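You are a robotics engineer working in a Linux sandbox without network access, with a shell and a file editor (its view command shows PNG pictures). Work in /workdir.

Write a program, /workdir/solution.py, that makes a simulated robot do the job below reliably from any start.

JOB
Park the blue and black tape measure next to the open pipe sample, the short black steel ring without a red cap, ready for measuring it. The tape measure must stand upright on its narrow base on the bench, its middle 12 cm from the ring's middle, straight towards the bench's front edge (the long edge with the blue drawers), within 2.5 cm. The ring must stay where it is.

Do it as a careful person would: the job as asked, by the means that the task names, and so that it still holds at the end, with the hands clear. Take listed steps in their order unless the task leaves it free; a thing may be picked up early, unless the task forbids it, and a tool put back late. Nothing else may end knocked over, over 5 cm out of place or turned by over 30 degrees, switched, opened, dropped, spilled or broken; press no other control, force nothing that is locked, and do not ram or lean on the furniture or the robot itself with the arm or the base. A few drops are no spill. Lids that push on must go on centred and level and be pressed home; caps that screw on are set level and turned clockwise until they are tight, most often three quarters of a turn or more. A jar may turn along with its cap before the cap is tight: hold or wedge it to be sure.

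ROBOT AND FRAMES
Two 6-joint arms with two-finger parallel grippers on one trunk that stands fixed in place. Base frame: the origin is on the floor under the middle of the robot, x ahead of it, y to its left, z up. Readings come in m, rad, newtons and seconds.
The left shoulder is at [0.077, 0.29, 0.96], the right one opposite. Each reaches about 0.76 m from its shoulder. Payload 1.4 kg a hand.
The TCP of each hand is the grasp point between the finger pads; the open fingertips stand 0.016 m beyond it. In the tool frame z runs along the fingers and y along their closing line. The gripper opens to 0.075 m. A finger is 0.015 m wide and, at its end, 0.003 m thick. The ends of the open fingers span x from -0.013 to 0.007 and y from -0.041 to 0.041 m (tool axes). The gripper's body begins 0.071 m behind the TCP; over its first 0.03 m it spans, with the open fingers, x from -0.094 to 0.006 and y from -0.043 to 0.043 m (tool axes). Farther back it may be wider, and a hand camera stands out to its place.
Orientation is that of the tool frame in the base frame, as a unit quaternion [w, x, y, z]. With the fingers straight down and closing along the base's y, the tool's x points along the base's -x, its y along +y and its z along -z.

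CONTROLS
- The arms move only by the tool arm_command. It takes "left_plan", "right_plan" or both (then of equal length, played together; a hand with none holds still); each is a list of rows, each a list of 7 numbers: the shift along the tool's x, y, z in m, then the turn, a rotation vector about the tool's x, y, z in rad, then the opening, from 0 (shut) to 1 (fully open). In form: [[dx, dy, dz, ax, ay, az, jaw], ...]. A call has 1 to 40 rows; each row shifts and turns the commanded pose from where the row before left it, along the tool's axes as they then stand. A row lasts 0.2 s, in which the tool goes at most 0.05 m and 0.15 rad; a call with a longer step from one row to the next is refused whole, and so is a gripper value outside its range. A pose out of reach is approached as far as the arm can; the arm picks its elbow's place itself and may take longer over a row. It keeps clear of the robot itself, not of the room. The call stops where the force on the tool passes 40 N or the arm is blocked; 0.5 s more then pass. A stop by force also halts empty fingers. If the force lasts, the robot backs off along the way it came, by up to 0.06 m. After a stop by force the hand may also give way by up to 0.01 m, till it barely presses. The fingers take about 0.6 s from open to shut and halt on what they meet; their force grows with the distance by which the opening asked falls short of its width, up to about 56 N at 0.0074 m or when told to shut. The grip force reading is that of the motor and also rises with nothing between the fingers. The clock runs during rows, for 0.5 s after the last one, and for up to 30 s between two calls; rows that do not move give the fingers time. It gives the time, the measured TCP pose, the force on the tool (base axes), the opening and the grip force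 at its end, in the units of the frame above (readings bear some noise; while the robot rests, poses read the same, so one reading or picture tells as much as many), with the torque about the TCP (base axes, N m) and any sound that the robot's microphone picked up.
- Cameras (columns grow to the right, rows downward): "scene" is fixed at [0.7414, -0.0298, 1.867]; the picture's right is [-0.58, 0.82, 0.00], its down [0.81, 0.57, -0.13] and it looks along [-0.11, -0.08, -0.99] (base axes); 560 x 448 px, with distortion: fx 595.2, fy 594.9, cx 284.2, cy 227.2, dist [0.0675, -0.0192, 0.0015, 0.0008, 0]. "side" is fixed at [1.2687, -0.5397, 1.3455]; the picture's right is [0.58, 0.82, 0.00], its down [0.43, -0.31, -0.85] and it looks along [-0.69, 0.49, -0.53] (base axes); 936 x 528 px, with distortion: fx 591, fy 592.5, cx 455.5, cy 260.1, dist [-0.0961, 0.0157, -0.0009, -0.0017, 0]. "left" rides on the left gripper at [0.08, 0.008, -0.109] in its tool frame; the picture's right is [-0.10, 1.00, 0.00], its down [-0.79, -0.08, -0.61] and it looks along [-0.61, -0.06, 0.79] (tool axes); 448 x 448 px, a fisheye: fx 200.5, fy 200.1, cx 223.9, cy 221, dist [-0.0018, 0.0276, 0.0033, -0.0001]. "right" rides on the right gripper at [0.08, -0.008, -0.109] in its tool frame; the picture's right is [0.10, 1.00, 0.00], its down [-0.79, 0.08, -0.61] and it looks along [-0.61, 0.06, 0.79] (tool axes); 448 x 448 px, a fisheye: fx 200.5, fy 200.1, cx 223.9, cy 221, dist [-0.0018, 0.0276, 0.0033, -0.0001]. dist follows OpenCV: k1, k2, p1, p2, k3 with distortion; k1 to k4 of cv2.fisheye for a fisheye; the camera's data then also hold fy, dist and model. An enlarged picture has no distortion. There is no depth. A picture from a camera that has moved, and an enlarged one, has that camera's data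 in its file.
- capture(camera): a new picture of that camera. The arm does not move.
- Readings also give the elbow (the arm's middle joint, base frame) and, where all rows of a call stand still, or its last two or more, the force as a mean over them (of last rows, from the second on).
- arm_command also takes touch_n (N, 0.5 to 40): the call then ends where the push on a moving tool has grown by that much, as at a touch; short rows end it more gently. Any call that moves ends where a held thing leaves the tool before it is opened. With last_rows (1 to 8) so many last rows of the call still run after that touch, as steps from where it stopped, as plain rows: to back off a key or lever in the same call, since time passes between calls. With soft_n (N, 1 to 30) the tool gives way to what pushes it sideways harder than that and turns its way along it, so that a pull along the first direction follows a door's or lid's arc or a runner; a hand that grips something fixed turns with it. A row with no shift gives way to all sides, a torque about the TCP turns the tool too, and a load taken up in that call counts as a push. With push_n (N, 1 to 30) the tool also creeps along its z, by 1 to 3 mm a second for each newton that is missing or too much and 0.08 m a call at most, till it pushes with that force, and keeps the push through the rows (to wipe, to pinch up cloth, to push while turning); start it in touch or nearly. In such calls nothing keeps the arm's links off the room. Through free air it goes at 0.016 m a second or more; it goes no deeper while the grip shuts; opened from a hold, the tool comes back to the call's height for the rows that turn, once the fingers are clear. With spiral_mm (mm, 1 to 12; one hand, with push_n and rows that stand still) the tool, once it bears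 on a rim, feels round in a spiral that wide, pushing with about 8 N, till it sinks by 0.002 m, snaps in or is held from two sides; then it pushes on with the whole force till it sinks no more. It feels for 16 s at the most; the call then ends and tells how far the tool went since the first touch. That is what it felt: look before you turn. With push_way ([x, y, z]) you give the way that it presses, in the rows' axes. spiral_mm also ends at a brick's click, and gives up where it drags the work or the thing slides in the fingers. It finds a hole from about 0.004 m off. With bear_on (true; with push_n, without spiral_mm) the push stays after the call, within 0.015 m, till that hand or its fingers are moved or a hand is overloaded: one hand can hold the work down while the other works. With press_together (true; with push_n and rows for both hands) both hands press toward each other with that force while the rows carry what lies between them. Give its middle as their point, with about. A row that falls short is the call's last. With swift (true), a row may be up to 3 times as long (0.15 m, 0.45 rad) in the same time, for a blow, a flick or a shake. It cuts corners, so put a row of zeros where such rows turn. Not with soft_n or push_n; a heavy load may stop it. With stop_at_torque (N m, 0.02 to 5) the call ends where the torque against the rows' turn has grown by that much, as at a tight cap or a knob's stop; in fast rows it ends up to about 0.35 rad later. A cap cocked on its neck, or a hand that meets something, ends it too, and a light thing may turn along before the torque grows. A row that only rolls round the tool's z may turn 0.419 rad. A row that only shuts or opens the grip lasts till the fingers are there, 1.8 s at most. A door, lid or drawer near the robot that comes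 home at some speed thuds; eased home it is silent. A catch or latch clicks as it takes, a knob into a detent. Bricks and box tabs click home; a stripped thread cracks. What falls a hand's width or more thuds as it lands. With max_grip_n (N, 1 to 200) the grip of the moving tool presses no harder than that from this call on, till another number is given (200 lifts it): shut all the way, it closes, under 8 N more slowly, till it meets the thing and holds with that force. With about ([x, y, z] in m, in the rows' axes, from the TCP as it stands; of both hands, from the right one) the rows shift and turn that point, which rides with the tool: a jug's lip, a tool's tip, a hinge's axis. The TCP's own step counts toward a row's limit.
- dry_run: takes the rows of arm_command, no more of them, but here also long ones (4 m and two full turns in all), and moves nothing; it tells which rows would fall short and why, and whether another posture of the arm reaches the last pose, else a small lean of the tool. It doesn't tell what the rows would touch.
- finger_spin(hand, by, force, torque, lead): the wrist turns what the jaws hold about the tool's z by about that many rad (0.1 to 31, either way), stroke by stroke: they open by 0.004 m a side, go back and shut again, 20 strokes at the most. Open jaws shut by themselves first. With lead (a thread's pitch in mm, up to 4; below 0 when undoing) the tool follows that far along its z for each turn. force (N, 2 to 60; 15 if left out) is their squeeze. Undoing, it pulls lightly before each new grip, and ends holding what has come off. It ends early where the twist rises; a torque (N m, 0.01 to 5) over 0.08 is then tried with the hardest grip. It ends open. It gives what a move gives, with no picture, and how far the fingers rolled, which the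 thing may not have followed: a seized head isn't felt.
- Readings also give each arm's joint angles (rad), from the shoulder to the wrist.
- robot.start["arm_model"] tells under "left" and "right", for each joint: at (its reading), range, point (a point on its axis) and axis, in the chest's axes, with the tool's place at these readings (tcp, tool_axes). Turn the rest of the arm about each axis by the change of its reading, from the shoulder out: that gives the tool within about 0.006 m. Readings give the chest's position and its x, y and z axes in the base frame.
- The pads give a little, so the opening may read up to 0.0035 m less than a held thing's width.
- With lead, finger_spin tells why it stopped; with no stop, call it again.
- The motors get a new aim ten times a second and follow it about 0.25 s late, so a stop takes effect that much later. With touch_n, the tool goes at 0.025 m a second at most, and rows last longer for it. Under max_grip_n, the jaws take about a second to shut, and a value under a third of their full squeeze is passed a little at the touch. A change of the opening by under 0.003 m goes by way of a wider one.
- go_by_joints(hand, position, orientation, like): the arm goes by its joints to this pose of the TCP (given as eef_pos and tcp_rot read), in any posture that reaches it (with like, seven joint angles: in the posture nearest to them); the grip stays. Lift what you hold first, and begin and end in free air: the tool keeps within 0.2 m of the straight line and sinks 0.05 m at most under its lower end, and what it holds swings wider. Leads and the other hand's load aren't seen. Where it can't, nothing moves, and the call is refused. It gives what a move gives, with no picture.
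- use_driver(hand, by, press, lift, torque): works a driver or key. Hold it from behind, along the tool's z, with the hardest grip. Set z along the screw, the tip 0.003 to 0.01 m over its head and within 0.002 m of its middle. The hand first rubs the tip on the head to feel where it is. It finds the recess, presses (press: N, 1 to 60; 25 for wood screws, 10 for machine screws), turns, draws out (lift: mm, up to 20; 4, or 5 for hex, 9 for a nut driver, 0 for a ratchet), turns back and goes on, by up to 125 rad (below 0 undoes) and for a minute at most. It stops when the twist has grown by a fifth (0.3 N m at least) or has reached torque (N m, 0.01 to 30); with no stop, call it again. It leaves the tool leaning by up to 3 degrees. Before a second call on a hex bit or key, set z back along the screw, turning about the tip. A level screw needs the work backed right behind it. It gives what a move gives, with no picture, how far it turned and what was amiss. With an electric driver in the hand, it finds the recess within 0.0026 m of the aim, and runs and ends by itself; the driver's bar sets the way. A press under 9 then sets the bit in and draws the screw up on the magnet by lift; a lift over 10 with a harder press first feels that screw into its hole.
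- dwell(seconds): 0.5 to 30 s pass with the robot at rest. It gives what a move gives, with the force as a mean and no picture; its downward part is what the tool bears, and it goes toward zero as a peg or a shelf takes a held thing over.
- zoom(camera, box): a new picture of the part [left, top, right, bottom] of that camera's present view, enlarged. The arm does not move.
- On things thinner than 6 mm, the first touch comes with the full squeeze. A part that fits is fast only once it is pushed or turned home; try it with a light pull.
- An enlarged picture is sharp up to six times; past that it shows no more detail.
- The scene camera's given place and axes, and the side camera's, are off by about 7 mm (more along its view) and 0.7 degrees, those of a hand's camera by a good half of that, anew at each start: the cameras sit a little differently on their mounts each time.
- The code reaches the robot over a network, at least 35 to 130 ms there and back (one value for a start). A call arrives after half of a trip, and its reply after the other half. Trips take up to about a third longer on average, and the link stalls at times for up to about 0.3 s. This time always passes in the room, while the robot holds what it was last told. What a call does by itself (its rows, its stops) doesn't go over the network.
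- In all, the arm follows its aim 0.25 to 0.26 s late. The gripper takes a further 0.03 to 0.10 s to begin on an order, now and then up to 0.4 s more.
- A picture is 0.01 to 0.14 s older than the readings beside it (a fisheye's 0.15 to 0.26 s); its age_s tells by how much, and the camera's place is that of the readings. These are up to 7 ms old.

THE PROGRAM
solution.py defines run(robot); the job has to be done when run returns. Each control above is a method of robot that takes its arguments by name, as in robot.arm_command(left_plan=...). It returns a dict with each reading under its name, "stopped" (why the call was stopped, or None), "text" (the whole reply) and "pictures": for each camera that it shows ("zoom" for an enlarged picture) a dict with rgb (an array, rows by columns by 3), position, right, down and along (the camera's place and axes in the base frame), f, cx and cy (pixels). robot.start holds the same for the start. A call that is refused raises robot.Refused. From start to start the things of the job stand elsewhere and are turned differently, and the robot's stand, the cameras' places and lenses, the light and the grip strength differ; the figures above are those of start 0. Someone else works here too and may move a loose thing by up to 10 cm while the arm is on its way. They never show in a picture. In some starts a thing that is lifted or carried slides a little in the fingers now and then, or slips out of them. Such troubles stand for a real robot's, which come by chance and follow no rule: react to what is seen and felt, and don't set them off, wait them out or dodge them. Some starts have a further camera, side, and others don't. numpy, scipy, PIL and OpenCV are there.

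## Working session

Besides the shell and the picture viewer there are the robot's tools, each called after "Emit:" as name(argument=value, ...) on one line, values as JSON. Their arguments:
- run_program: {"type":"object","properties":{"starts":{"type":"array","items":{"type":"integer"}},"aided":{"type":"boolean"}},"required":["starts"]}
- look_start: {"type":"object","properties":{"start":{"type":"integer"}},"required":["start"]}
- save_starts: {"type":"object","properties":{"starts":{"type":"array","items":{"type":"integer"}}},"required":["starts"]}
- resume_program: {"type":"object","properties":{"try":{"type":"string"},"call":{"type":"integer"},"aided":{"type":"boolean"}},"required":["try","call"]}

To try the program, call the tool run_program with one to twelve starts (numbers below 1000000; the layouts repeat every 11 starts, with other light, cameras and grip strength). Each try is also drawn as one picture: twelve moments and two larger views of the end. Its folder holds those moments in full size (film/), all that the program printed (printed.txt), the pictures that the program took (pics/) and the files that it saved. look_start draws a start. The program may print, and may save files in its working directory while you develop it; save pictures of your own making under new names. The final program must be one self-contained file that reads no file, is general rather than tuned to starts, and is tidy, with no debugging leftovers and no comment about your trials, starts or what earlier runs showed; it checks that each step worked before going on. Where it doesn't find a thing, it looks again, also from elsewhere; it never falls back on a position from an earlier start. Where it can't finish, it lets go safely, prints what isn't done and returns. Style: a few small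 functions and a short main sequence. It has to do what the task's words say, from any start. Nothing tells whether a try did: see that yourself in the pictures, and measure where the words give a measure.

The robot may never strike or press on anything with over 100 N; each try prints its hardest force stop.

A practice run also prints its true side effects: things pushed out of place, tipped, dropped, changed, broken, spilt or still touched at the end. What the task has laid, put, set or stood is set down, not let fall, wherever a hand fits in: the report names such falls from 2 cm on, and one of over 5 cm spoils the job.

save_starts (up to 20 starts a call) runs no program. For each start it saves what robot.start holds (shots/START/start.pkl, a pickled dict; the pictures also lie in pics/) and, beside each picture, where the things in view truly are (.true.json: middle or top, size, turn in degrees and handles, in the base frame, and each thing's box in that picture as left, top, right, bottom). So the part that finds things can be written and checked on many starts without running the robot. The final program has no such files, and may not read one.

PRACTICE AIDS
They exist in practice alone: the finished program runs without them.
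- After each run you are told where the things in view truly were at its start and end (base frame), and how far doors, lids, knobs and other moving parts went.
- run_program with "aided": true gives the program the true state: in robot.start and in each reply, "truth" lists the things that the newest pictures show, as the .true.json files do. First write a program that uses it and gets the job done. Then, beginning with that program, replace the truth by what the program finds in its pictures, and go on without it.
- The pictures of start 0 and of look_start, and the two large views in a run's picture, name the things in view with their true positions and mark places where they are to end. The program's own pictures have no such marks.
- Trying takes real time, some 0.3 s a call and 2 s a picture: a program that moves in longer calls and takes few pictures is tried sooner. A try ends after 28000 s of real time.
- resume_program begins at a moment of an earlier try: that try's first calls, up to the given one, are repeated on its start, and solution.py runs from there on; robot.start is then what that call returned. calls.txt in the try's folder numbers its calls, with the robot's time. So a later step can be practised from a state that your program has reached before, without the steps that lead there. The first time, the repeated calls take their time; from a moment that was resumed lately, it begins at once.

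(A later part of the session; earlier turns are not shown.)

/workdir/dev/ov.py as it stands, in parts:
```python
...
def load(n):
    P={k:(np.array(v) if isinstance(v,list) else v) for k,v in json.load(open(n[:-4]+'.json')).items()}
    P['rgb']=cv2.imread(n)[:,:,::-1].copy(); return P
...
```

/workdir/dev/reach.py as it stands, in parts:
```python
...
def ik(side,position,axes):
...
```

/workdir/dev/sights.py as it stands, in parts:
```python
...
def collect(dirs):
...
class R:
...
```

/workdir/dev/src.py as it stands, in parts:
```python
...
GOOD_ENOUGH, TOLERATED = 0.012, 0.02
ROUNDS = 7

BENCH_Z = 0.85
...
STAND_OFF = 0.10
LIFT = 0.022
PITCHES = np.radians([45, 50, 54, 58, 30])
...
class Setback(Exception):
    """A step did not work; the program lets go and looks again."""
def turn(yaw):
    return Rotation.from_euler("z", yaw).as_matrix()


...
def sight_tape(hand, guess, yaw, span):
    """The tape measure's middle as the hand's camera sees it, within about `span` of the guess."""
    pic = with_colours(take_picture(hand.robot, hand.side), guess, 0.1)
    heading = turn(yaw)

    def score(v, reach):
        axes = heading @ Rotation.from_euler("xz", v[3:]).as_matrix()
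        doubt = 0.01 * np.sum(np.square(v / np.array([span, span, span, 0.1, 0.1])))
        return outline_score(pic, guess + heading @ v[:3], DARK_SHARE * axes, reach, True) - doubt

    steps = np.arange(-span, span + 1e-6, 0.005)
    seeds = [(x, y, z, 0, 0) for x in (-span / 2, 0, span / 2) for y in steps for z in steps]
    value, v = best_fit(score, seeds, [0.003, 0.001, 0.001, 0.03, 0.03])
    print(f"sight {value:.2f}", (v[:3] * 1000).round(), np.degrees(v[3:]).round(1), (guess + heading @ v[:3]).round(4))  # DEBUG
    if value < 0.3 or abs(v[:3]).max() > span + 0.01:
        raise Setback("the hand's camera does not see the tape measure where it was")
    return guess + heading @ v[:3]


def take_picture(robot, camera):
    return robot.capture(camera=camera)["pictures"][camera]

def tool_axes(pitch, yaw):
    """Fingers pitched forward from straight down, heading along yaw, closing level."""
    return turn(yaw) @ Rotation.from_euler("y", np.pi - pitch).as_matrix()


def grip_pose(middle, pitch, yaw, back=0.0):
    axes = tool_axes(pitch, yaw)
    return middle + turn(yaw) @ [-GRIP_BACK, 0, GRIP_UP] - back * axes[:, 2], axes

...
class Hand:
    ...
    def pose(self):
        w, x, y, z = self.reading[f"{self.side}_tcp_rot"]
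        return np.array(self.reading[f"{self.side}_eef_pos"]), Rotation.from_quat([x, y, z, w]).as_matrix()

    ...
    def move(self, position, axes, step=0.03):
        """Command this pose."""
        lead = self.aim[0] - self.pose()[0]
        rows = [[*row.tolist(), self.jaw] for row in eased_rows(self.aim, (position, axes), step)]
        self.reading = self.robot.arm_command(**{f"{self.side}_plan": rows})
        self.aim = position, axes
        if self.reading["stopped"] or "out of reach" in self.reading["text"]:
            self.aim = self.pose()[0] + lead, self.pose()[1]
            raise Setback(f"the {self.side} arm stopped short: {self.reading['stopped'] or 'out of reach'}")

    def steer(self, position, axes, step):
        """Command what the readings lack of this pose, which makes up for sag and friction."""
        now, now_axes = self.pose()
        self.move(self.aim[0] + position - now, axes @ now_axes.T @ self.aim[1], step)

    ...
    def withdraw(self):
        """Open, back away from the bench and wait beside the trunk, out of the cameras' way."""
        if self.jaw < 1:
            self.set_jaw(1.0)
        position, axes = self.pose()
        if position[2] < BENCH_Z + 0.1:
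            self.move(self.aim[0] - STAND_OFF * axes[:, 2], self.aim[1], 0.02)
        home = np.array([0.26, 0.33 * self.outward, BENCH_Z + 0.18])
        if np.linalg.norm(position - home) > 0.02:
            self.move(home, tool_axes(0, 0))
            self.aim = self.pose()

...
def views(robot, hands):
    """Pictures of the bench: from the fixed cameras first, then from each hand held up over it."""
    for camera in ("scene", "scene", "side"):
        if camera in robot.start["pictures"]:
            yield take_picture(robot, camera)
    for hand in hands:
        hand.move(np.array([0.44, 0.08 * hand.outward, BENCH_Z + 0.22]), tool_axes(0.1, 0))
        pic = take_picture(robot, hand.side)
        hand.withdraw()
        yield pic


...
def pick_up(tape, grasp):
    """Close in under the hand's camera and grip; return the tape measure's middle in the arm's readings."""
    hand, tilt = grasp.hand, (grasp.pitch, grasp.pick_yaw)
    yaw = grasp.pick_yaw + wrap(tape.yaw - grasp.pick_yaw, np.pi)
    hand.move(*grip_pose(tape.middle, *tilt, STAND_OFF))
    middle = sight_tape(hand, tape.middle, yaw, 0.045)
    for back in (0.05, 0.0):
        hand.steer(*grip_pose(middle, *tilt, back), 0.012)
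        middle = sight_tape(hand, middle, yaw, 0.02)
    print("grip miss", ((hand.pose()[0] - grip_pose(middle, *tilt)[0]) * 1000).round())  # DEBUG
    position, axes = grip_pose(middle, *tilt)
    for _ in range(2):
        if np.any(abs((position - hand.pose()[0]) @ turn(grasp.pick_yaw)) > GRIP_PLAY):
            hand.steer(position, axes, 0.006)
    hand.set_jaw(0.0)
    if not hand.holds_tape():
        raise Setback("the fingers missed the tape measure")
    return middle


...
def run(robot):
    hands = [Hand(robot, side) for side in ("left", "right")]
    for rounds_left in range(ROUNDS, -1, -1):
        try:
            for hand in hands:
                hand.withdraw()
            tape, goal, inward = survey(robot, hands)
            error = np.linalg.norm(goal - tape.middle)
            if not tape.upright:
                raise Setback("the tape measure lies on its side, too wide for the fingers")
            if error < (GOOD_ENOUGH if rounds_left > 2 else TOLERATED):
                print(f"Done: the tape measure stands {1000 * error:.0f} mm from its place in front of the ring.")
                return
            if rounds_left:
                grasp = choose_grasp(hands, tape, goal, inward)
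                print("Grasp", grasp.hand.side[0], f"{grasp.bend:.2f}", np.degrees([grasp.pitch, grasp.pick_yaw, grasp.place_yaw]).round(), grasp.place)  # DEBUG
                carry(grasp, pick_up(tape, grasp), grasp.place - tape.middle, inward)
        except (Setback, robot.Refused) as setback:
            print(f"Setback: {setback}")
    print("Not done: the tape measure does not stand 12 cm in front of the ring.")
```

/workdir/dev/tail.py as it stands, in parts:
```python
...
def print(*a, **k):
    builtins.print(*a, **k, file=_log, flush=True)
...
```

View /workdir/runs/010_start33/film.png

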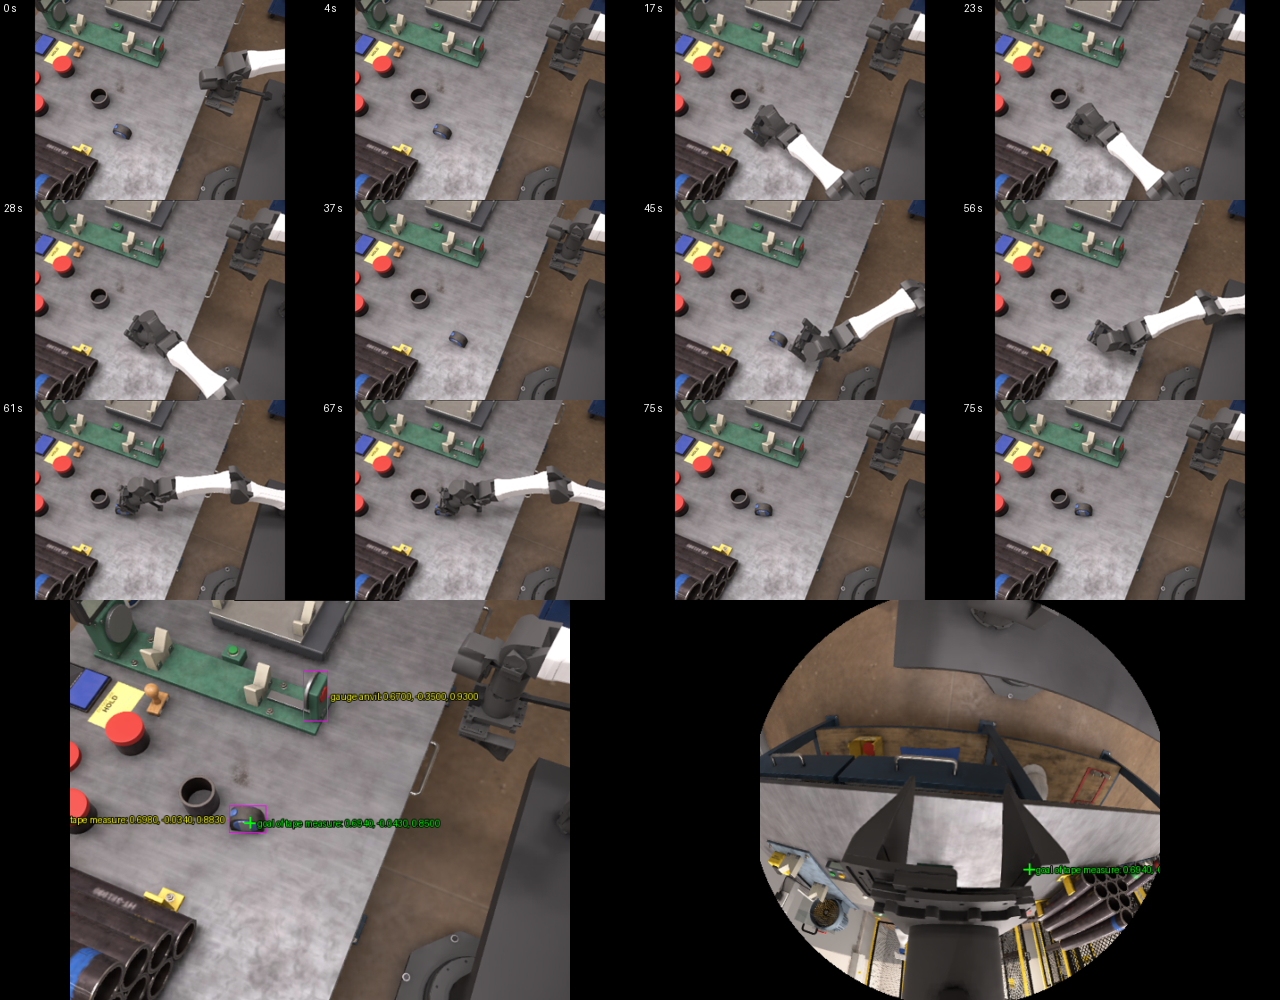

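```bash
cd /workdir; python - <<'EOF'
s=open('dev/src.py').read()
s=s.replace('''    """The tape measure's middle as the hand's camera sees it, within about `span` of the guess."""''','''    """The tape measure's middle, within about `span` of the guess, and its roll as the hand's camera sees them."""''')
s=s.replace('''    return guess + heading @ v[:3]


def take''','''    return guess + heading @ v[:3], v[3]


def take''')
s=s.replace('''def tool_axes(pitch, yaw):
    """Fingers pitched forward from straight down, heading along yaw, closing level."""
    return turn(yaw) @ Rotation.from_euler("y", np.pi - pitch).as_matrix()


def grip_pose(middle, pitch, yaw, back=0.0):
    axes = tool_axes(pitch, yaw)
''','''def tool_axes(pitch, yaw, roll=0.0):
    """Fingers pitched forward from straight down, heading along yaw and rolled about that heading."""
    return Rotation.from_euler("yxz", [np.pi - pitch, roll, yaw]).as_matrix()


def grip_pose(middle, pitch, yaw, roll=0.0, back=0.0):
    axes = tool_axes(pitch, yaw, roll)
''')
old=s[s.index('    hand.move(*grip_pose(tape.middle'):s.index('    for _ in range(2):')]
new='''    hand.move(*grip_pose(tape.middle, *tilt, back=STAND_OFF))
    middle, roll = sight_tape(hand, tape.middle, yaw, 0.045)
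    for back in (0.05, 0.0):
        hand.steer(*grip_pose(middle, *tilt, roll, back), 0.012)
        middle, roll = sight_tape(hand, middle, yaw, 0.02)
    position, axes = grip_pose(middle, *tilt, roll)
    print("grip miss", ((hand.pose()[0] - position) * 1000).round())  # DEBUG
'''
s=s.replace(old,new)
old=s[s.index('        self.aim = position, axes\n'):s.index('    def steer')]
new='''        self.aim = position, axes
        if self.reading["stopped"]:
            self.aim = self.pose()
            raise Setback(self.reading["stopped"])
        if "out of reach" in self.reading["text"]:
            self.aim = self.pose()[0] + lead, self.pose()[1]
            raise Setback(f"the {self.side} arm does not reach that far")

'''
s=s.replace(old,new).replace("LIFT = 0.022","LIFT = 0.02")
open('dev/src.py','w').write(s)
EOF
sed -i 's/try: g=S.sight_tape(R(P),g,e\[.yaw.\],0.045 if n==0 else 0.02)/try: g=S.sight_tape(R(P),g,e["yaw"],0.045 if n==0 else 0.02)[0]/' dev/sights.py dev/sights2.py
cat > dev/moved.py <<'EOF'
import sys,numpy as np,glob
sys.path.insert(0,'dev'); import src as S; from sights import collect,R; from ov import load
from multiprocessing import Pool
def job(a):
    k,e=a; rng=np.random.default_rng(k); g=e['guess']; out=[]
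    for n,f in enumerate(e['pics']):
        P=load(f); rec=[]; S.print=lambda *a: rec.append(a); span=0.045 if n==0 else 0.02
        g=S.sight_tape(R(P),g,e['yaw'],span)[0]
        for _ in range(4):
            d=rng.uniform(0.03,0.10); a=rng.uniform(0,6.28); off=np.array([d*np.cos(a),d*np.sin(a),0]); dy=rng.choice([0,rng.uniform(-1.5,1.5)])
            if n==2 and off[0]<-0.04: off[0]*=-1
            try: m=S.sight_tape(R(P),g+off,e['yaw']+dy,span)[0]; ok=True
            except S.Setback: m=g; ok=False
            out.append((n,ok,float(rec[-1][0][6:]),np.linalg.norm(m-g)*1000,np.degrees(dy),*(off[:2]*1000),*((m-g)*1000),rec[-1][2][1]))
    return out
if __name__=='__main__':
    D=[e for e in collect(sys.argv[1:]) if len(e['pics'])==3]
    with Pool(2) as p: O=np.array(sum(p.map(job,list(enumerate(D))),[]))
    np.set_printoptions(suppress=True,linewidth=200,precision=2)
    print(len(O),'accepted',O[:,1].sum())
    bad=O[(O[:,1]>0)&((O[:,3]>12)|(abs(O[:,4])>20))]; print(bad[np.argsort(bad[:,2])].round(2))
EOF
export OMP_NUM_THREADS=1; time python dev/moved.py runs/009_* runs/010_*
```

```text
276 accepted 77.0
[[   1.      1.      0.3   122.53    0.    -29.3    93.67  -34.08  116.36   17.65    1.5 ]
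 [   2.      1.      0.31   31.    -30.62   49.62  -23.82   28.14  -12.6     3.19   -5.6 ]
 [   2.      1.      0.31   92.24    0.     94.95    5.09   91.47  -10.77    4.98    1.3 ]
 [   2.      1.      0.31   82.16    4.91   91.31   23.18   79.98    3.64   18.43    2.  ]
 [   2.      1.      0.31   42.01  -51.43   44.23    9.32   41.72   -4.77    1.04   -0.  ]
 [   2.      1.      0.31   61.83    0.     -2.35  -33.53    0.39  -56.38   25.39    0.5 ]
 [   2.      1.      0.31   50.65   37.83   32.33   -9.26   41.7   -19.52   21.1     2.9 ]
 [   2.      1.      0.31  125.45    0.     52.37  -81.76   67.65 -104.88   12.68   -1.3 ]
 [   2.      1.      0.31   40.43    0.     40.38    7.56   40.25   -3.78    0.5     0.6 ]
 [   2.      1.      0.32   52.36   37.64   53.86   13.85   49.52   12.24   11.82   -1.5 ]
 [   2.      1.      0.33   44.4     0.     58.15   -5.98   44.08   -4.14    3.33    4.1 ]
 [   2.      1.      0.33   68.58    0.     44.83  -38.77   55.81  -35.17   18.75   -3.2 ]
 [   1.      1.      0.33   25.57    0.    -49.03   14.83  -23.48   -2.14    9.92   -1.3 ]
 [   0.      1.      0.33   75.58    0.    -11.91  -56.71    1.29  -57.67   48.83    3.9 ]
 [   2.      1.      0.34   92.      0.     39.27  -64.41   46.22  -78.17   14.7    -4.9 ]
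 [   2.      1.      0.34   59.3     0.    -23.23  -48.04   -7.73  -51.55   28.27   -1.5 ]
 [   0.      1.      0.34   86.19  -38.87   53.02  -26.85   74.04   10.67  -42.81   17.9 ]
 [   2.      1.      0.34   33.35    0.     40.49   -7.87   31.1     0.2    12.05   -0.6 ]
 [   2.      1.      0.34   76.21    0.     74.27   22.23   71.36   18.49   19.34    1.5 ]
 [   0.      1.      0.35   35.65    0.     62.52   36.29   24.64   13.09  -22.2     2.3 ]
 [   2.      1.      0.35   63.94    0.     69.18  -32.03   62.65   -5.55   11.49   -2.7 ]
 [   2.      1.      0.35   59.05    0.     17.    -38.11   37.11  -41.53   19.62    2.8 ]
 [   0.      1.      0.36  114.29   47.39   58.78  -44.56   88.35  -71.27   13.3    -0.9 ]
 [   2.      1.      0.37   59.31    0.     10.93   28.82   21.1    48.37   27.07   -5.2 ]
 [   2.      1.      0.37   82.54    0.     43.15  -59.87   44.49  -66.02   21.78   -1.9 ]
 [   0.      1.      0.37   65.6   -31.16   52.71   -4.39   57.82   12.81  -28.22   14.6 ]
 [   1.      1.      0.37   92.31    4.21   33.98  -48.1    58.35  -66.87   25.39    1.5 ]
 [   0.      1.      0.38   98.06    0.    -34.38  -56.1    15.24  -85.8    44.96    6.4 ]
 [   2.      1.      0.38   44.53  -52.83   49.13    4.4    40.53   -8.1    16.55    1.6 ]
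 [   0.      1.      0.39   56.71    0.    -90.16  -38.11  -48.13    3.34   29.8    -3.3 ]
 [   0.      1.      0.39   45.92    0.    -78.08  -21.81  -38.64    0.15   24.81   -4.4 ]
 [   0.      1.      0.39   40.84    0.    -59.95   28.02  -34.17   -2.54   22.23   -3.  ]
 [   1.      1.      0.4    14.47   29.31   18.33   44.49    9.7     7.89   -7.28   -9.1 ]
 [   0.      1.      0.41  120.71    2.63   30.54  -80.77   75.46  -90.83   25.04   -2.7 ]
 [   0.      1.      0.41   91.41    0.     -9.84  -71.33   42.87  -71.89   36.74    8.8 ]
 [   0.      1.      0.42   21.97    0.     43.31   49.66   16.48    6.67  -12.91   -7.2 ]
 [   0.      1.      0.43   19.78   29.1   -36.91   16.69   14.89    4.13  -12.35  -14.2 ]
 [   2.      1.      0.44  104.91    0.     72.36   65.66   74.34   68.67   27.63    0.3 ]
 [   1.      1.      0.44   93.71    0.     65.31  -37.31   68.36  -59.28   24.39    0.7 ]
 [   0.      1.      0.44   46.96   30.25   36.54   -9.93   42.64    5.79  -18.82   -6.7 ]
 [   0.      1.      0.45  103.07    0.     31.36  -71.96   27.4   -87.79   46.54    9.3 ]
 [   0.      1.      0.46   23.55    0.     75.57   43.02   20.89   -3.26  -10.37    2.9 ]
 [   0.      1.      0.46  100.4    -5.51   25.29  -83.75   69.69  -68.67   22.57    7.9 ]
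 [   0.      1.      0.48  101.14    0.     35.64  -36.5    70.58  -68.89   22.39    3.2 ]
 [   0.      1.      0.52    3.33   20.95   37.    -12.58   -0.62    3.27    0.15   -5.2 ]
 [   0.      1.      0.52   93.54    0.     74.06  -45.52   54.55  -69.47   30.77    4.3 ]]
real	1m23.654s
user	2m32.360s
sys	0m0.641s
```

```bash
cd /workdir; cat > dev/diffs.py <<'EOF'
import sys,glob,cv2,numpy as np
ims=[]
for d in sys.argv[1:]:
    f=sorted(glob.glob(d+'/pics/*_scene.png')); a,b=[cv2.GaussianBlur(cv2.imread(x),(0,0),1.5).astype(int) for x in (f[0],f[-1])]
    m=(np.abs(a-b).max(2)>35).astype(np.uint8)*255
    m=cv2.resize(m,(187,149),interpolation=cv2.INTER_AREA); cv2.putText(m,d[5:],(2,12),0,0.4,255); m[:,-1]=128; m[-1]=128; ims.append(m)
while len(ims)%7: ims.append(ims[0]*0)
cv2.imwrite('dev/m2.png',np.vstack([np.hstack(ims[i:i+7]) for i in range(0,len(ims),7)]))
EOF
python dev/diffs.py runs/005_* runs/007_* runs/009_* runs/010_*
```

```text
(no output)
```

View /workdir/dev/m2.png

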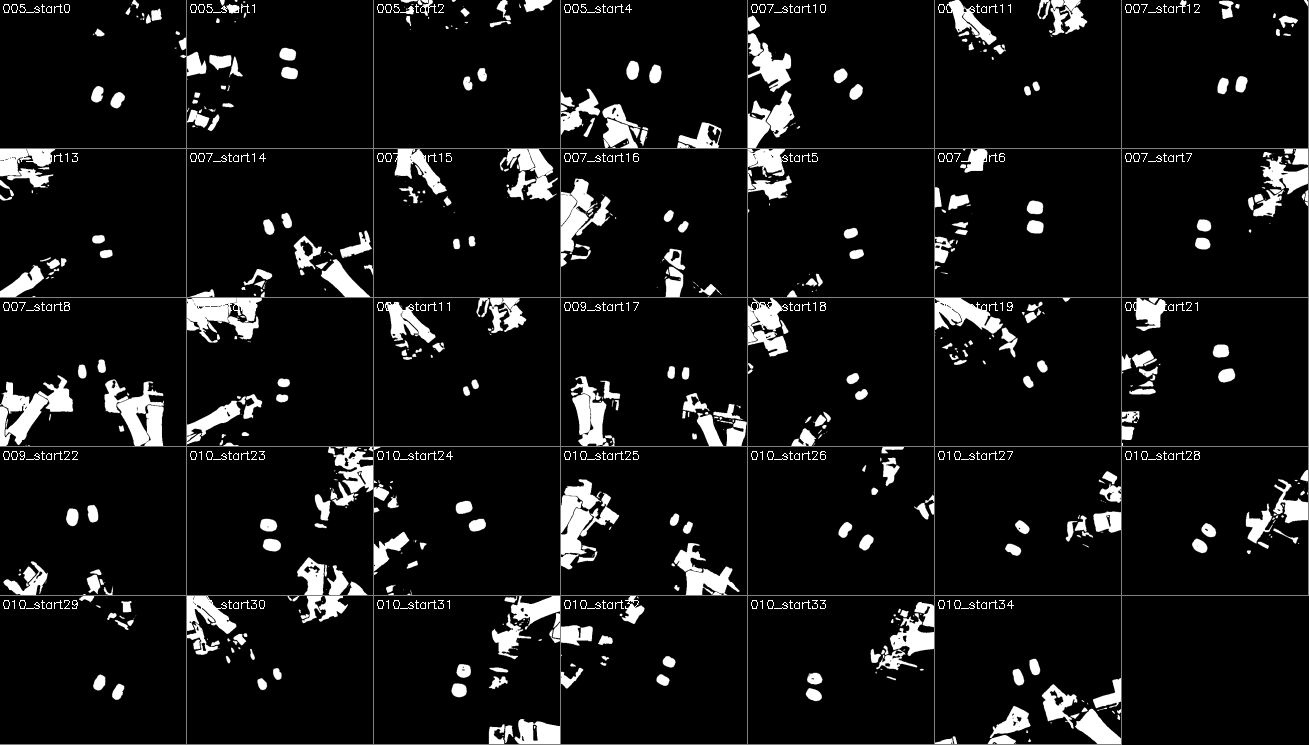

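```bash
cd /workdir; (sed 's/for camera in ("scene", "scene", "side"):/for camera in ():/; s/^ROUNDS = 7/ROUNDS = 3/' dev/src.py; cat dev/tail.py) > solution.py; python -c "import solution"
```

```text
(no output)
```

Emit:
run_program(starts=[1,0,5], aided=true)

```text
start 1: the program ran to its end; ended at 16 s after 9 calls; force stops 0; side effects: none; picture: runs/011_start1/film.png
truly, at the start (base frame, m): tape measure middle [0.563, -0.005, 0.883], turned 0.0 degrees; checking bench top top [0.715, -0.12, 0.85], turned -90.0 degrees; gauge anvil middle [0.57, -0.4, 0.93], slid to -0.0 (shut 0.0, open 0.062)
truly, at the end (base frame, m): tape measure middle [0.563, -0.005, 0.883], turned 0.0 degrees; checking bench top top [0.715, -0.12, 0.85], turned -90.0 degrees; gauge anvil middle [0.57, -0.4, 0.93], slid to -0.0 (shut 0.0, open 0.062); left bench drawer middle [0.451, -0.445, 0.679], slid to 0.0 (shut 0.0, open 0.34)
truly, parts that move: gauge anvil slides from 0 (shut) to 62 (open) mm: -0 at the start, -0 to -0 on the way, -0 at the end; left bench drawer slides from 0 (shut) to 340 (open) mm: 0 at the start, 0 to 0 on the way, 0 at the end

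start 0: the program ran to its end; ended at 17 s after 9 calls; force stops 0; side effects: none; picture: runs/011_start0/film.png
truly, at the start (base frame, m): tape measure middle [0.66, 0.054, 0.883], turned 0.0 degrees; checking bench top top [0.815, -0.07, 0.85], turned -90.0 degrees
truly, at the end (base frame, m): tape measure middle [0.66, 0.054, 0.883], turned 0.0 degrees; checking bench top top [0.815, -0.07, 0.85], turned -90.0 degrees; gauge anvil middle [0.67, -0.35, 0.93], slid to -0.0 (shut 0.0, open 0.062)
truly, parts that move: gauge anvil slides from 0 (shut) to 62 (open) mm: -0 at the start, -0 to -0 on the way, -0 at the end

start 5: the program ran to its end; ended at 15 s after 9 calls; force stops 0; side effects: none; picture: runs/011_start5/film.png
truly, at the start (base frame, m): tape measure middle [0.613, 0.061, 0.883], turned 0.0 degrees; checking bench top top [0.765, -0.07, 0.85], turned -90.0 degrees; gauge anvil middle [0.62, -0.35, 0.93], slid to -0.0 (shut 0.0, open 0.062)
truly, at the end (base frame, m): tape measure middle [0.613, 0.061, 0.883], turned 0.0 degrees; checking bench top top [0.765, -0.07, 0.85], turned -90.0 degrees; gauge anvil middle [0.62, -0.35, 0.93], slid to -0.0 (shut 0.0, open 0.062); left bench drawer middle [0.501, -0.395, 0.679], slid to 0.0 (shut 0.0, open 0.34)
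truly, parts that move: gauge anvil slides from 0 (shut) to 62 (open) mm: -0 at the start, -0 to -0 on the way, -0 at the end; left bench drawer slides from 0 (shut) to 340 (open) mm: 0 at the start, 0 to 0 on the way, 0 at the end
```

```bash
cd /workdir; cut -c1-250 runs/011_start1/log.txt; tail -n 3 runs/011_start{0,5}/log.txt | cut -c1-250; python - <<'EOF'
import cv2,glob,numpy as np
f=[x for n in (1,0,5) for x in sorted(glob.glob(f'runs/011_start{n}/pics/*.png')) if '/000_' not in x]
print(f)
cv2.imwrite('dev/m1.png',np.hstack([cv2.imread(x) for x in f[:4]]))
EOF
```

```text
      T tape [0.563, -0.005, 0.883] 0.0 tilt 1 foot 0.85
   #1 t2.8 l n11 [0.2592, 0.3305, 1.0269] pitch 0.9 yaw -0.0 roll 0.8 w 0.075 F [0.2, -1.3, -2.2]  
   #2 t4.9 r n8 [0.2614, -0.33, 1.0282] pitch 0.3 yaw -0.1 roll -0.3 w 0.0751 F [2.4, -1.4, 1.0]  
   #3 t6.3 l n13 [0.305, 0.2679, 1.0396] pitch 1.9 yaw -0.2 roll 0.0 w 0.075 F [-3.7, 0.7, -3.6]  
Setback: the left arm does not reach that far
   #4 t7.8 l n5 [0.2613, 0.3287, 1.0309] pitch 0.3 yaw 0.2 roll 0.1 w 0.075 F [3.8, -0.3, 2.1]  
   #5 t9.2 l n13 [0.3034, 0.2671, 1.0389] pitch 1.7 yaw -0.0 roll -0.2 w 0.075 F [-5.9, 1.8, -5.1]  
Setback: the left arm does not reach that far
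   #6 t10.7 l n5 [0.2622, 0.3288, 1.0299] pitch 0.4 yaw 0.2 roll 0.1 w 0.075 F [3.2, -0.9, 2.4]  
   #7 t12.3 l n13 [0.312, 0.2568, 1.0392] pitch 2.1 yaw -0.0 roll -0.5 w 0.075 F [-3.2, 0.6, -2.6]  
Setback: the left arm does not reach that far
   #8 t14.0 l n6 [0.2623, 0.3287, 1.0317] pitch 0.2 yaw 0.3 roll 0.1 w 0.075 F [2.7, -0.3, 2.3]  
   #9 t15.6 l n13 [0.3159, 0.247, 1.0392] pitch 2.2 yaw -0.0 roll -0.1 w 0.075 F [-2.4, 1.6, -3.0]  
Setback: the left arm does not reach that far
Not done: the tape measure does not stand 12 cm in front of the ring.
==> runs/011_start0/log.txt <==
   #9 t16.7 l n13 [0.3043, 0.2679, 1.0395] pitch 1.8 yaw 0.3 roll -0.1 w 0.0749 F [-6.2, 0.4, -4.5]  
Setback: the left arm does not reach that far
Not done: the tape measure does not stand 12 cm in front of the ring.

==> runs/011_start5/log.txt <==
   #9 t15.4 l n13 [0.3129, 0.2592, 1.0391] pitch 2.2 yaw -0.2 roll -0.1 w 0.0751 F [-1.5, 1.3, -1.9]  
Setback: the left arm does not reach that far
Not done: the tape measure does not stand 12 cm in front of the ring.
[]Traceback (most recent call last):
  File "<stdin>", line 4, in <module>
    return _nx.concatenate(arrs, 1, dtype=dtype, casting=casting)
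           ~~~~~~~~~~~~~~~^^^^^^^^^^^^^^^^^^^^^^^^^^^^^^^^^^^^^^^
ValueError: need at least one array to concatenate
```

View /workdir/dev/m1.png

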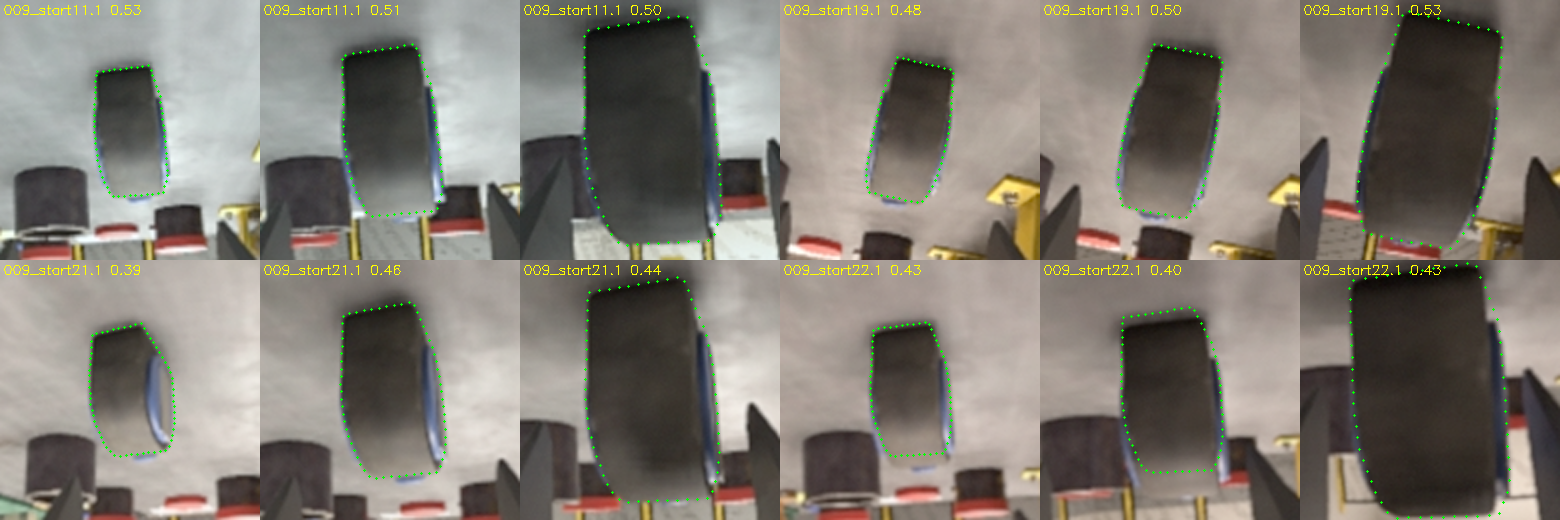

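```bash
cd /workdir; cat > dev/r2.py <<'EOF'
from reach import *
np.set_printoptions(precision=2,suppress=True)
for p,pitch in [((0.26,0.33,1.03),0),((0.28,0.33,1.03),0.2),((0.30,0.33,1.03),0.3),((0.44,0.08,1.07),0.1),((0.5,0.08,1.05),0.3),((0.52,0.08,1.05),0.4),((0.54,0.08,1.05),0.5),((0.52,0.08,1.1),0.5),((0.55,0.08,1.1),0.6),((0.5,0.08,1.15),0.7)]:
    q,e=ik('left',np.array(p),tool_axes(pitch,0)); A=tool_axes(pitch,0)
    print(p,pitch,q,round(e,4),'cam',np.array(p)+A@[0.08,0,-0.109])
EOF
python dev/r2.py
```

```text
(0.26, 0.33, 1.03) 0 [-0.12 -0.08  1.71  1.52  1.57 -0.12] 0.0 cam [0.18 0.33 1.14]
(0.28, 0.33, 1.03) 0.2 [-0.13 -0.19  1.78  1.35  1.54 -0.13] 0.0 cam [0.18 0.33 1.12]
(0.3, 0.33, 1.03) 0.3 [-0.13 -0.2   1.8   1.25  1.53 -0.12] 0.0 cam [0.19 0.33 1.11]
(0.44, 0.08, 1.07) 0.1 [0.49 0.62 0.68 1.54 1.61 0.49] 0.0349 cam [0.35 0.08 1.17]
(0.5, 0.08, 1.05) 0.3 [0.47 0.85 0.35 1.54 1.7  0.44] 0.0225 cam [0.39 0.08 1.13]
(0.52, 0.08, 1.05) 0.4 [0.47 0.91 0.24 1.52 1.75 0.42] 0.0186 cam [0.4  0.08 1.12]
(0.54, 0.08, 1.05) 0.5 [0.46 0.92 0.24 1.43 1.79 0.4 ] 0.0148 cam [0.42 0.08 1.11]
(0.52, 0.08, 1.1) 0.5 [0.48 0.82 0.24 1.48 1.8  0.41] 0.0245 cam [0.4  0.08 1.16]
(0.55, 0.08, 1.1) 0.6 [0.47 0.85 0.24 1.36 1.83 0.37] 0.0232 cam [0.42 0.08 1.14]
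(0.5, 0.08, 1.15) 0.7 [0.54 0.72 0.24 1.46 1.91 0.41] 0.0149 cam [0.37 0.08 1.18]
```

```bash
cd /workdir; cat > dev/r2.py <<'EOF'
from reach import *
np.set_printoptions(precision=2,suppress=True)
for z in (1.02,1.06,1.1,1.15):
  for pitch in (0.3,0.5,0.7):
    for x in np.arange(0.6,0.2,-0.01):
        p=np.array([x,0.1,z]); q,e=ik('left',p,tool_axes(pitch,-0.4)); A=tool_axes(pitch,-0.4)
        if e<1e-3 and q[2]>0.6 and q[3]<1.45:
            print(p,pitch,q,'cam',p+A@[0.08,0,-0.109]); break
EOF
python dev/r2.py
```

```text
[0.46 0.1  1.02] 0.3 [0.46 0.68 0.74 1.43 1.59 0.06] cam [0.36 0.14 1.1 ]
[0.53 0.1  1.02] 0.5 [0.4  0.77 0.62 1.25 1.57 0.  ] cam [0.42 0.15 1.08]
[0.59 0.1  1.02] 0.7 [ 0.35  0.8   0.66  0.99  1.54 -0.03] cam [0.47 0.15 1.05]
[0.39 0.1  1.06] 0.3 [0.55 0.41 0.99 1.45 1.61 0.14] cam [0.29 0.14 1.14]
[0.49 0.1  1.06] 0.5 [0.44 0.63 0.7  1.32 1.59 0.03] cam [0.38 0.15 1.12]
[0.56 0.1  1.06] 0.7 [ 0.38  0.7   0.65  1.09  1.56 -0.02] cam [0.44 0.15 1.09]
[0.45 0.1  1.1 ] 0.5 [0.48 0.54 0.65 1.45 1.61 0.07] cam [0.34 0.15 1.16]
[0.52 0.1  1.1 ] 0.7 [0.41 0.58 0.68 1.18 1.58 0.01] cam [0.4  0.15 1.13]
[0.46 0.1  1.15] 0.7 [0.48 0.45 0.65 1.34 1.62 0.06] cam [0.34 0.15 1.18]
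```

```bash
cd /workdir; python - <<'EOF'
s=open('dev/src.py').read()
s=s.replace('''hand.move(np.array([0.44, 0.08 * hand.outward, BENCH_Z + 0.22]), tool_axes(0.1, 0))''','''hand.move(np.array([0.45, 0.12 * hand.outward, BENCH_Z + 0.28]), tool_axes(0.7, -0.4 * hand.outward))''')
s=s.replace('''home = np.array([0.26, 0.33 * self.outward, BENCH_Z + 0.18])''','''home = np.array([0.28, 0.33 * self.outward, BENCH_Z + 0.18])''').replace("self.move(home, tool_axes(0, 0))","self.move(home, tool_axes(0.2, 0))")
open('dev/src.py','w').write(s)
EOF
(sed 's/for camera in ("scene", "scene", "side"):/for camera in ():/; s/^ROUNDS = 7/ROUNDS = 3/' dev/src.py; cat dev/tail.py) > solution.py; python -c "import solution"
```

```text
(no output)
```

Emit:
run_program(starts=[1,0,5], aided=true)

```text
start 1: the program ran to its end; ended at 49 s after 31 calls; force stops 0; side effects: none; picture: runs/012_start1/film.png
truly, at the start (base frame, m): tape measure middle [0.563, -0.005, 0.883], turned 0.0 degrees; checking bench top top [0.715, -0.12, 0.85], turned -90.0 degrees; gauge anvil middle [0.57, -0.4, 0.93], slid to -0.0 (shut 0.0, open 0.062)
truly, at the end (base frame, m): tape measure middle [0.592, -0.095, 0.883], turned -5.0 degrees; checking bench top top [0.715, -0.12, 0.85], turned -90.0 degrees; gauge anvil middle [0.57, -0.4, 0.93], slid to -0.0 (shut 0.0, open 0.062); left bench drawer middle [0.451, -0.445, 0.679], slid to 0.0 (shut 0.0, open 0.34)
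truly, parts that move: gauge anvil slides from 0 (shut) to 62 (open) mm: -0 at the start, -0 to -0 on the way, -0 at the end; left bench drawer slides from 0 (shut) to 340 (open) mm: 0 at the start, 0 to 0 on the way, 0 at the end; gauge power key slides from 0 (shut) to 4 (open) mm: -0 at the start, -0 to -0 on the way, -0 at the end

start 0: the program ran to its end; ended at 143 s after 75 calls; force stops 0; side effects: none; picture: runs/012_start0/film.png
truly, at the start (base frame, m): tape measure middle [0.66, 0.054, 0.883], turned 0.0 degrees; checking bench top top [0.815, -0.07, 0.85], turned -90.0 degrees
truly, at the end (base frame, m): tape measure middle [0.708, -0.032, 0.883], turned 13.0 degrees; checking bench top top [0.815, -0.07, 0.85], turned -90.0 degrees; gauge anvil middle [0.67, -0.35, 0.93], slid to -0.0 (shut 0.0, open 0.062); left bench drawer middle [0.551, -0.395, 0.679], slid to 0.0 (shut 0.0, open 0.34)
truly, parts that move: gauge anvil slides from 0 (shut) to 62 (open) mm: -0 at the start, -0 to -0 on the way, -0 at the end; left bench drawer slides from 0 (shut) to 340 (open) mm: 0 at the start, 0 to 0 on the way, 0 at the end

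start 5: the program ran to its end; ended at 62 s after 35 calls; force stops 0; side effects: none; picture: runs/012_start5/film.png
truly, at the start (base frame, m): tape measure middle [0.613, 0.061, 0.883], turned 0.0 degrees; checking bench top top [0.765, -0.07, 0.85], turned -90.0 degrees; gauge anvil middle [0.62, -0.35, 0.93], slid to -0.0 (shut 0.0, open 0.062)
truly, at the end (base frame, m): tape measure middle [0.625, -0.08, 0.883], turned -4.0 degrees; checking bench top top [0.765, -0.07, 0.85], turned -90.0 degrees; gauge anvil middle [0.62, -0.35, 0.93], slid to -0.0 (shut 0.0, open 0.062); left bench drawer middle [0.501, -0.395, 0.679], slid to 0.0 (shut 0.0, open 0.34); sanding block middle [0.48, -0.265, 0.659], turned -85.0 degrees
truly, parts that move: gauge anvil slides from 0 (shut) to 62 (open) mm: -0 at the start, -0 to -0 on the way, -0 at the end; left bench drawer slides from 0 (shut) to 340 (open) mm: 0 at the start, 0 to 0 on the way, 0 at the end; gauge power key slides from 0 (shut) to 4 (open) mm: -0 at the start, -0 to -0 on the way, -0 at the end
```

```bash
cd /workdir; python dev/sum.py runs/012_* | sed 's/<Done: the tape measure stands/<D/; s/from its place in front of the ring//'; grep -h -E "^survey|^Setback|^Not|capture" runs/012_*/log.txt | cut -c1-220 | grep -v "^   #.*'right'" | grep -E "^survey|^Set|^Not"; python - <<'EOF'
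import cv2,glob,numpy as np
f=[[x for x in sorted(glob.glob(f'runs/012_start{n}/pics/*.png')) if '/000_' not in x][0] for n in (1,0,5)]
cv2.imwrite('dev/m1.png',np.hstack([cv2.imread(x) for x in f]))
EOF
```

```text
== runs/012_start0
  S0.53 
  l 0.78 [58. -2. -3.] s0.50[-3 -1 -3] s0.58[ 1 -2 -4] s0.66[ 3 2 -4] <grip miss [-1. -8.  3.]> h0/d9/t1 h0/d9/t3 h0/d11/t3 h4/d11/t2 h28/d9/t1 h31/d9/t2 h5/d9/t1 h0/d8/t1 S0.54 
  r -1.26 [58. -2. 14.] s0.55[-2 6 11] s0.52[4 4 8] s0.56[-1 3 8] <grip miss [ 3.  1. -5.]> h0/d15/t0 h0/d16/t2 h0/d17/t3 h16/d17/t1 h9/d34/t4 h0/d19/t4 h-1/d18/t7 <Setback: the right arm does not reach that far> <Setback: the tape measure, the ring or the bench's edge is not in sigh> <Setback: the tape measure, the ring or the bench's edge is not in sigh> <Not done: the tape measure does not stand 12 cm in front of the ring.>
   ring [ 0.814 -0.043] final err [14. 11.]
== runs/012_start1
  S0.46 
  r 0.78 [45. -1. -6.] s0.53[-5 0 0] s0.56[-2 -1 0] s0.54[-1 0 0] <grip miss [-1. -1.  1.]> h0/d13/t1 h0/d13/t2 h9/d14/t2 h13/d14/t1 h17/d14/t1 h9/d12/t1 h0/d12/t1 S0.47 <D 8 mm >
   ring [ 0.718 -0.098] final err [-6.  3.]
== runs/012_start5
  S0.46 
  r 0.78 [58. 10. -0.] s0.55[ 1 2 -5] s0.58[ 4 3 -5] s0.63[ 6 1 -3] <grip miss [-1.  7.  3.]> h0/d9/t0 h0/d10/t2 h0/d11/t3 h15/d11/t1 h15/d9/t1 h7/d9/t1 h0/d8/t1 S0.45 <Setback: the tape measure lies on its side, too wide for the fingers> S0.38 <D 5 mm >
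   ring [ 0.737 -0.073] final err [ 8. -7.]
survey Tape(score=np.float32(0.5397794), middle=array([0.6918, 0.0724, 0.8835]), yaw=np.float64(-0.02894725076216756), upright=True) [ 0.86  -0.031  0.88 ] [ 0.9986 -0.0523 -0.    ]
survey Tape(score=np.float32(0.5434927), middle=array([ 0.5685, -0.0019,  0.8835]), yaw=np.float64(-0.0383091904178717), upright=True) [ 0.859 -0.032  0.88 ] [ 0.9986 -0.0523 -0.    ]
Setback: the right arm does not reach that far
Setback: the tape measure, the ring or the bench's edge is not in sight
Setback: the tape measure, the ring or the bench's edge is not in sight
Not done: the tape measure does not stand 12 cm in front of the ring.
survey Tape(score=np.float32(0.46395087), middle=array([ 0.5623, -0.002 ,  0.8835]), yaw=np.float64(-0.015372862127130973), upright=True) [ 0.715 -0.104  0.88 ] [ 0.9954 -0.0958 -0.    ]
survey Tape(score=np.float32(0.47840202), middle=array([ 0.5864, -0.0927,  0.8835]), yaw=np.float64(-0.11219045810290171), upright=True) [ 0.714 -0.105  0.88 ] [ 0.9945 -0.1045 -0.    ]
survey Tape(score=np.float32(0.4621913), middle=array([0.6385, 0.0455, 0.8835]), yaw=np.float64(0.03195250324011123), upright=True) [ 0.776  -0.1005  0.88  ] [ 1.     -0.0087 -0.    ]
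survey Tape(score=np.float32(0.45640776), middle=array([ 0.7555, -0.0886,  0.866 ]), yaw=np.float64(4.151188103833064), upright=False) [ 0.775 -0.1    0.88 ] [ 1.     -0.0087 -0.    ]
Setback: the tape measure lies on its side, too wide for the fingers
survey Tape(score=np.float32(0.3872339), middle=array([ 0.6522, -0.1026,  0.8835]), yaw=np.float64(-0.039933522596105483), upright=True) [ 0.7755 -0.1005  0.88  ] [ 1.     -0.0087 -0.    ]
```

View /workdir/dev/m1.png

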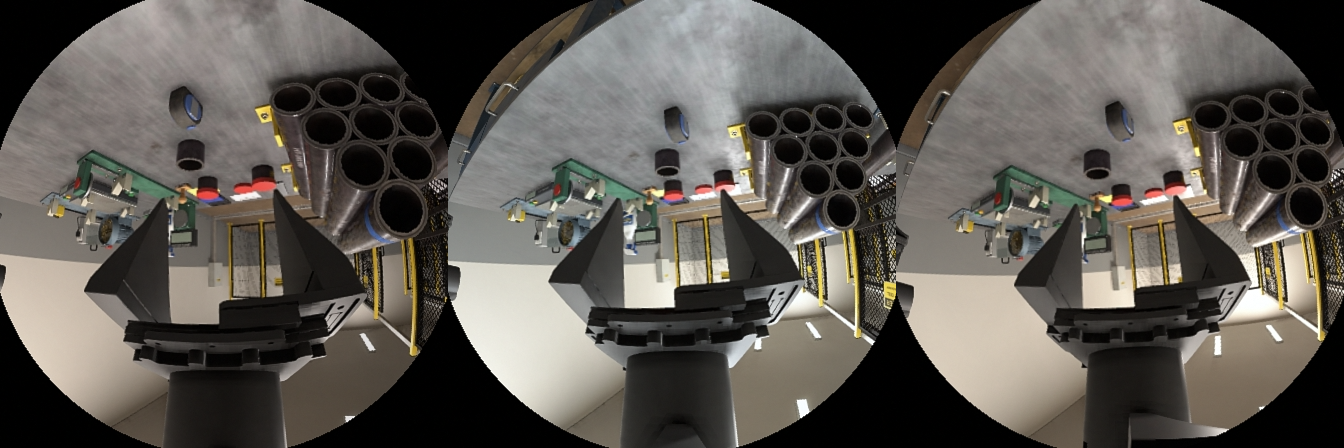

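Emit:
save_starts(starts=[100,101,102,103,104,105,106,107,108,109,110,111,112,113,114,115,116,117,118,119])

```text
shots/100: start.pkl, pics/000_scene.true.json, pics/000_right.true.json, pics/000_left.true.json, pics/000_side.true.json
shots/101: start.pkl, pics/000_scene.true.json, pics/000_right.true.json, pics/000_left.true.json, pics/000_side.true.json
shots/102: start.pkl, pics/000_scene.true.json, pics/000_right.true.json, pics/000_left.true.json, pics/000_side.true.json
shots/103: start.pkl, pics/000_scene.true.json, pics/000_right.true.json, pics/000_left.true.json, pics/000_side.true.json
shots/104: start.pkl, pics/000_scene.true.json, pics/000_right.true.json, pics/000_left.true.json, pics/000_side.true.json
shots/105: start.pkl, pics/000_scene.true.json, pics/000_right.true.json, pics/000_left.true.json, pics/000_side.true.json
shots/106: start.pkl, pics/000_scene.true.json, pics/000_right.true.json, pics/000_left.true.json, pics/000_side.true.json
shots/107: start.pkl, pics/000_scene.true.json, pics/000_right.true.json, pics/000_left.true.json, pics/000_side.true.json
shots/108: start.pkl, pics/000_scene.true.json, pics/000_right.true.json, pics/000_left.true.json, pics/000_side.true.json
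shots/109: start.pkl, pics/000_scene.true.json, pics/000_right.true.json, pics/000_left.true.json, pics/000_side.true.json
shots/110: start.pkl, pics/000_scene.true.json, pics/000_right.true.json, pics/000_left.true.json, pics/000_side.true.json
shots/111: start.pkl, pics/000_scene.true.json, pics/000_right.true.json, pics/000_left.true.json, pics/000_side.true.json
shots/112: start.pkl, pics/000_scene.true.json, pics/000_right.true.json, pics/000_left.true.json, pics/000_side.true.json
shots/113: start.pkl, pics/000_scene.true.json, pics/000_right.true.json, pics/000_left.true.json, pics/000_side.true.json
shots/114: start.pkl, pics/000_scene.true.json, pics/000_right.true.json, pics/000_left.true.json, pics/000_side.true.json
shots/115: start.pkl, pics/000_scene.true.json, pics/000_right.true.json, pics/000_left.true.json, pics/000_side.true.json
shots/116: start.pkl, pics/000_scene.true.json, pics/000_right.true.json, pics/000_left.true.json, pics/000_side.true.json
shots/117: start.pkl, pics/000_scene.true.json, pics/000_right.true.json, pics/000_left.true.json, pics/000_side.true.json
shots/118: start.pkl, pics/000_scene.true.json, pics/000_right.true.json, pics/000_left.true.json, pics/000_side.true.json
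shots/119: start.pkl, pics/000_scene.true.json, pics/000_right.true.json, pics/000_left.true.json, pics/000_side.true.json
```

Emit:
save_starts(starts=[120,121,122,123,124,125,126,127,128,129,130,131,132,133,134,135,136,137,138,139])

```text
shots/120: start.pkl, pics/000_scene.true.json, pics/000_right.true.json, pics/000_left.true.json, pics/000_side.true.json
shots/121: start.pkl, pics/000_scene.true.json, pics/000_right.true.json, pics/000_left.true.json, pics/000_side.true.json
shots/122: start.pkl, pics/000_scene.true.json, pics/000_right.true.json, pics/000_left.true.json, pics/000_side.true.json
shots/123: start.pkl, pics/000_scene.true.json, pics/000_right.true.json, pics/000_left.true.json, pics/000_side.true.json
shots/124: start.pkl, pics/000_scene.true.json, pics/000_right.true.json, pics/000_left.true.json, pics/000_side.true.json
shots/125: start.pkl, pics/000_scene.true.json, pics/000_right.true.json, pics/000_left.true.json, pics/000_side.true.json
shots/126: start.pkl, pics/000_scene.true.json, pics/000_right.true.json, pics/000_left.true.json, pics/000_side.true.json
shots/127: start.pkl, pics/000_scene.true.json, pics/000_right.true.json, pics/000_left.true.json, pics/000_side.true.json
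shots/128: start.pkl, pics/000_scene.true.json, pics/000_right.true.json, pics/000_left.true.json, pics/000_side.true.json
shots/129: start.pkl, pics/000_scene.true.json, pics/000_right.true.json, pics/000_left.true.json, pics/000_side.true.json
shots/130: start.pkl, pics/000_scene.true.json, pics/000_right.true.json, pics/000_left.true.json, pics/000_side.true.json
shots/131: start.pkl, pics/000_scene.true.json, pics/000_right.true.json, pics/000_left.true.json, pics/000_side.true.json
shots/132: start.pkl, pics/000_scene.true.json, pics/000_right.true.json, pics/000_left.true.json, pics/000_side.true.json
shots/133: start.pkl, pics/000_scene.true.json, pics/000_right.true.json, pics/000_left.true.json, pics/000_side.true.json
shots/134: start.pkl, pics/000_scene.true.json, pics/000_right.true.json, pics/000_left.true.json, pics/000_side.true.json
shots/135: start.pkl, pics/000_scene.true.json, pics/000_right.true.json, pics/000_left.true.json, pics/000_side.true.json
shots/136: start.pkl, pics/000_scene.true.json, pics/000_right.true.json, pics/000_left.true.json, pics/000_side.true.json
shots/137: start.pkl, pics/000_scene.true.json, pics/000_right.true.json, pics/000_left.true.json, pics/000_side.true.json
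shots/138: start.pkl, pics/000_scene.true.json, pics/000_right.true.json, pics/000_left.true.json, pics/000_side.true.json
shots/139: start.pkl, pics/000_scene.true.json, pics/000_right.true.json, pics/000_left.true.json, pics/000_side.true.json
```

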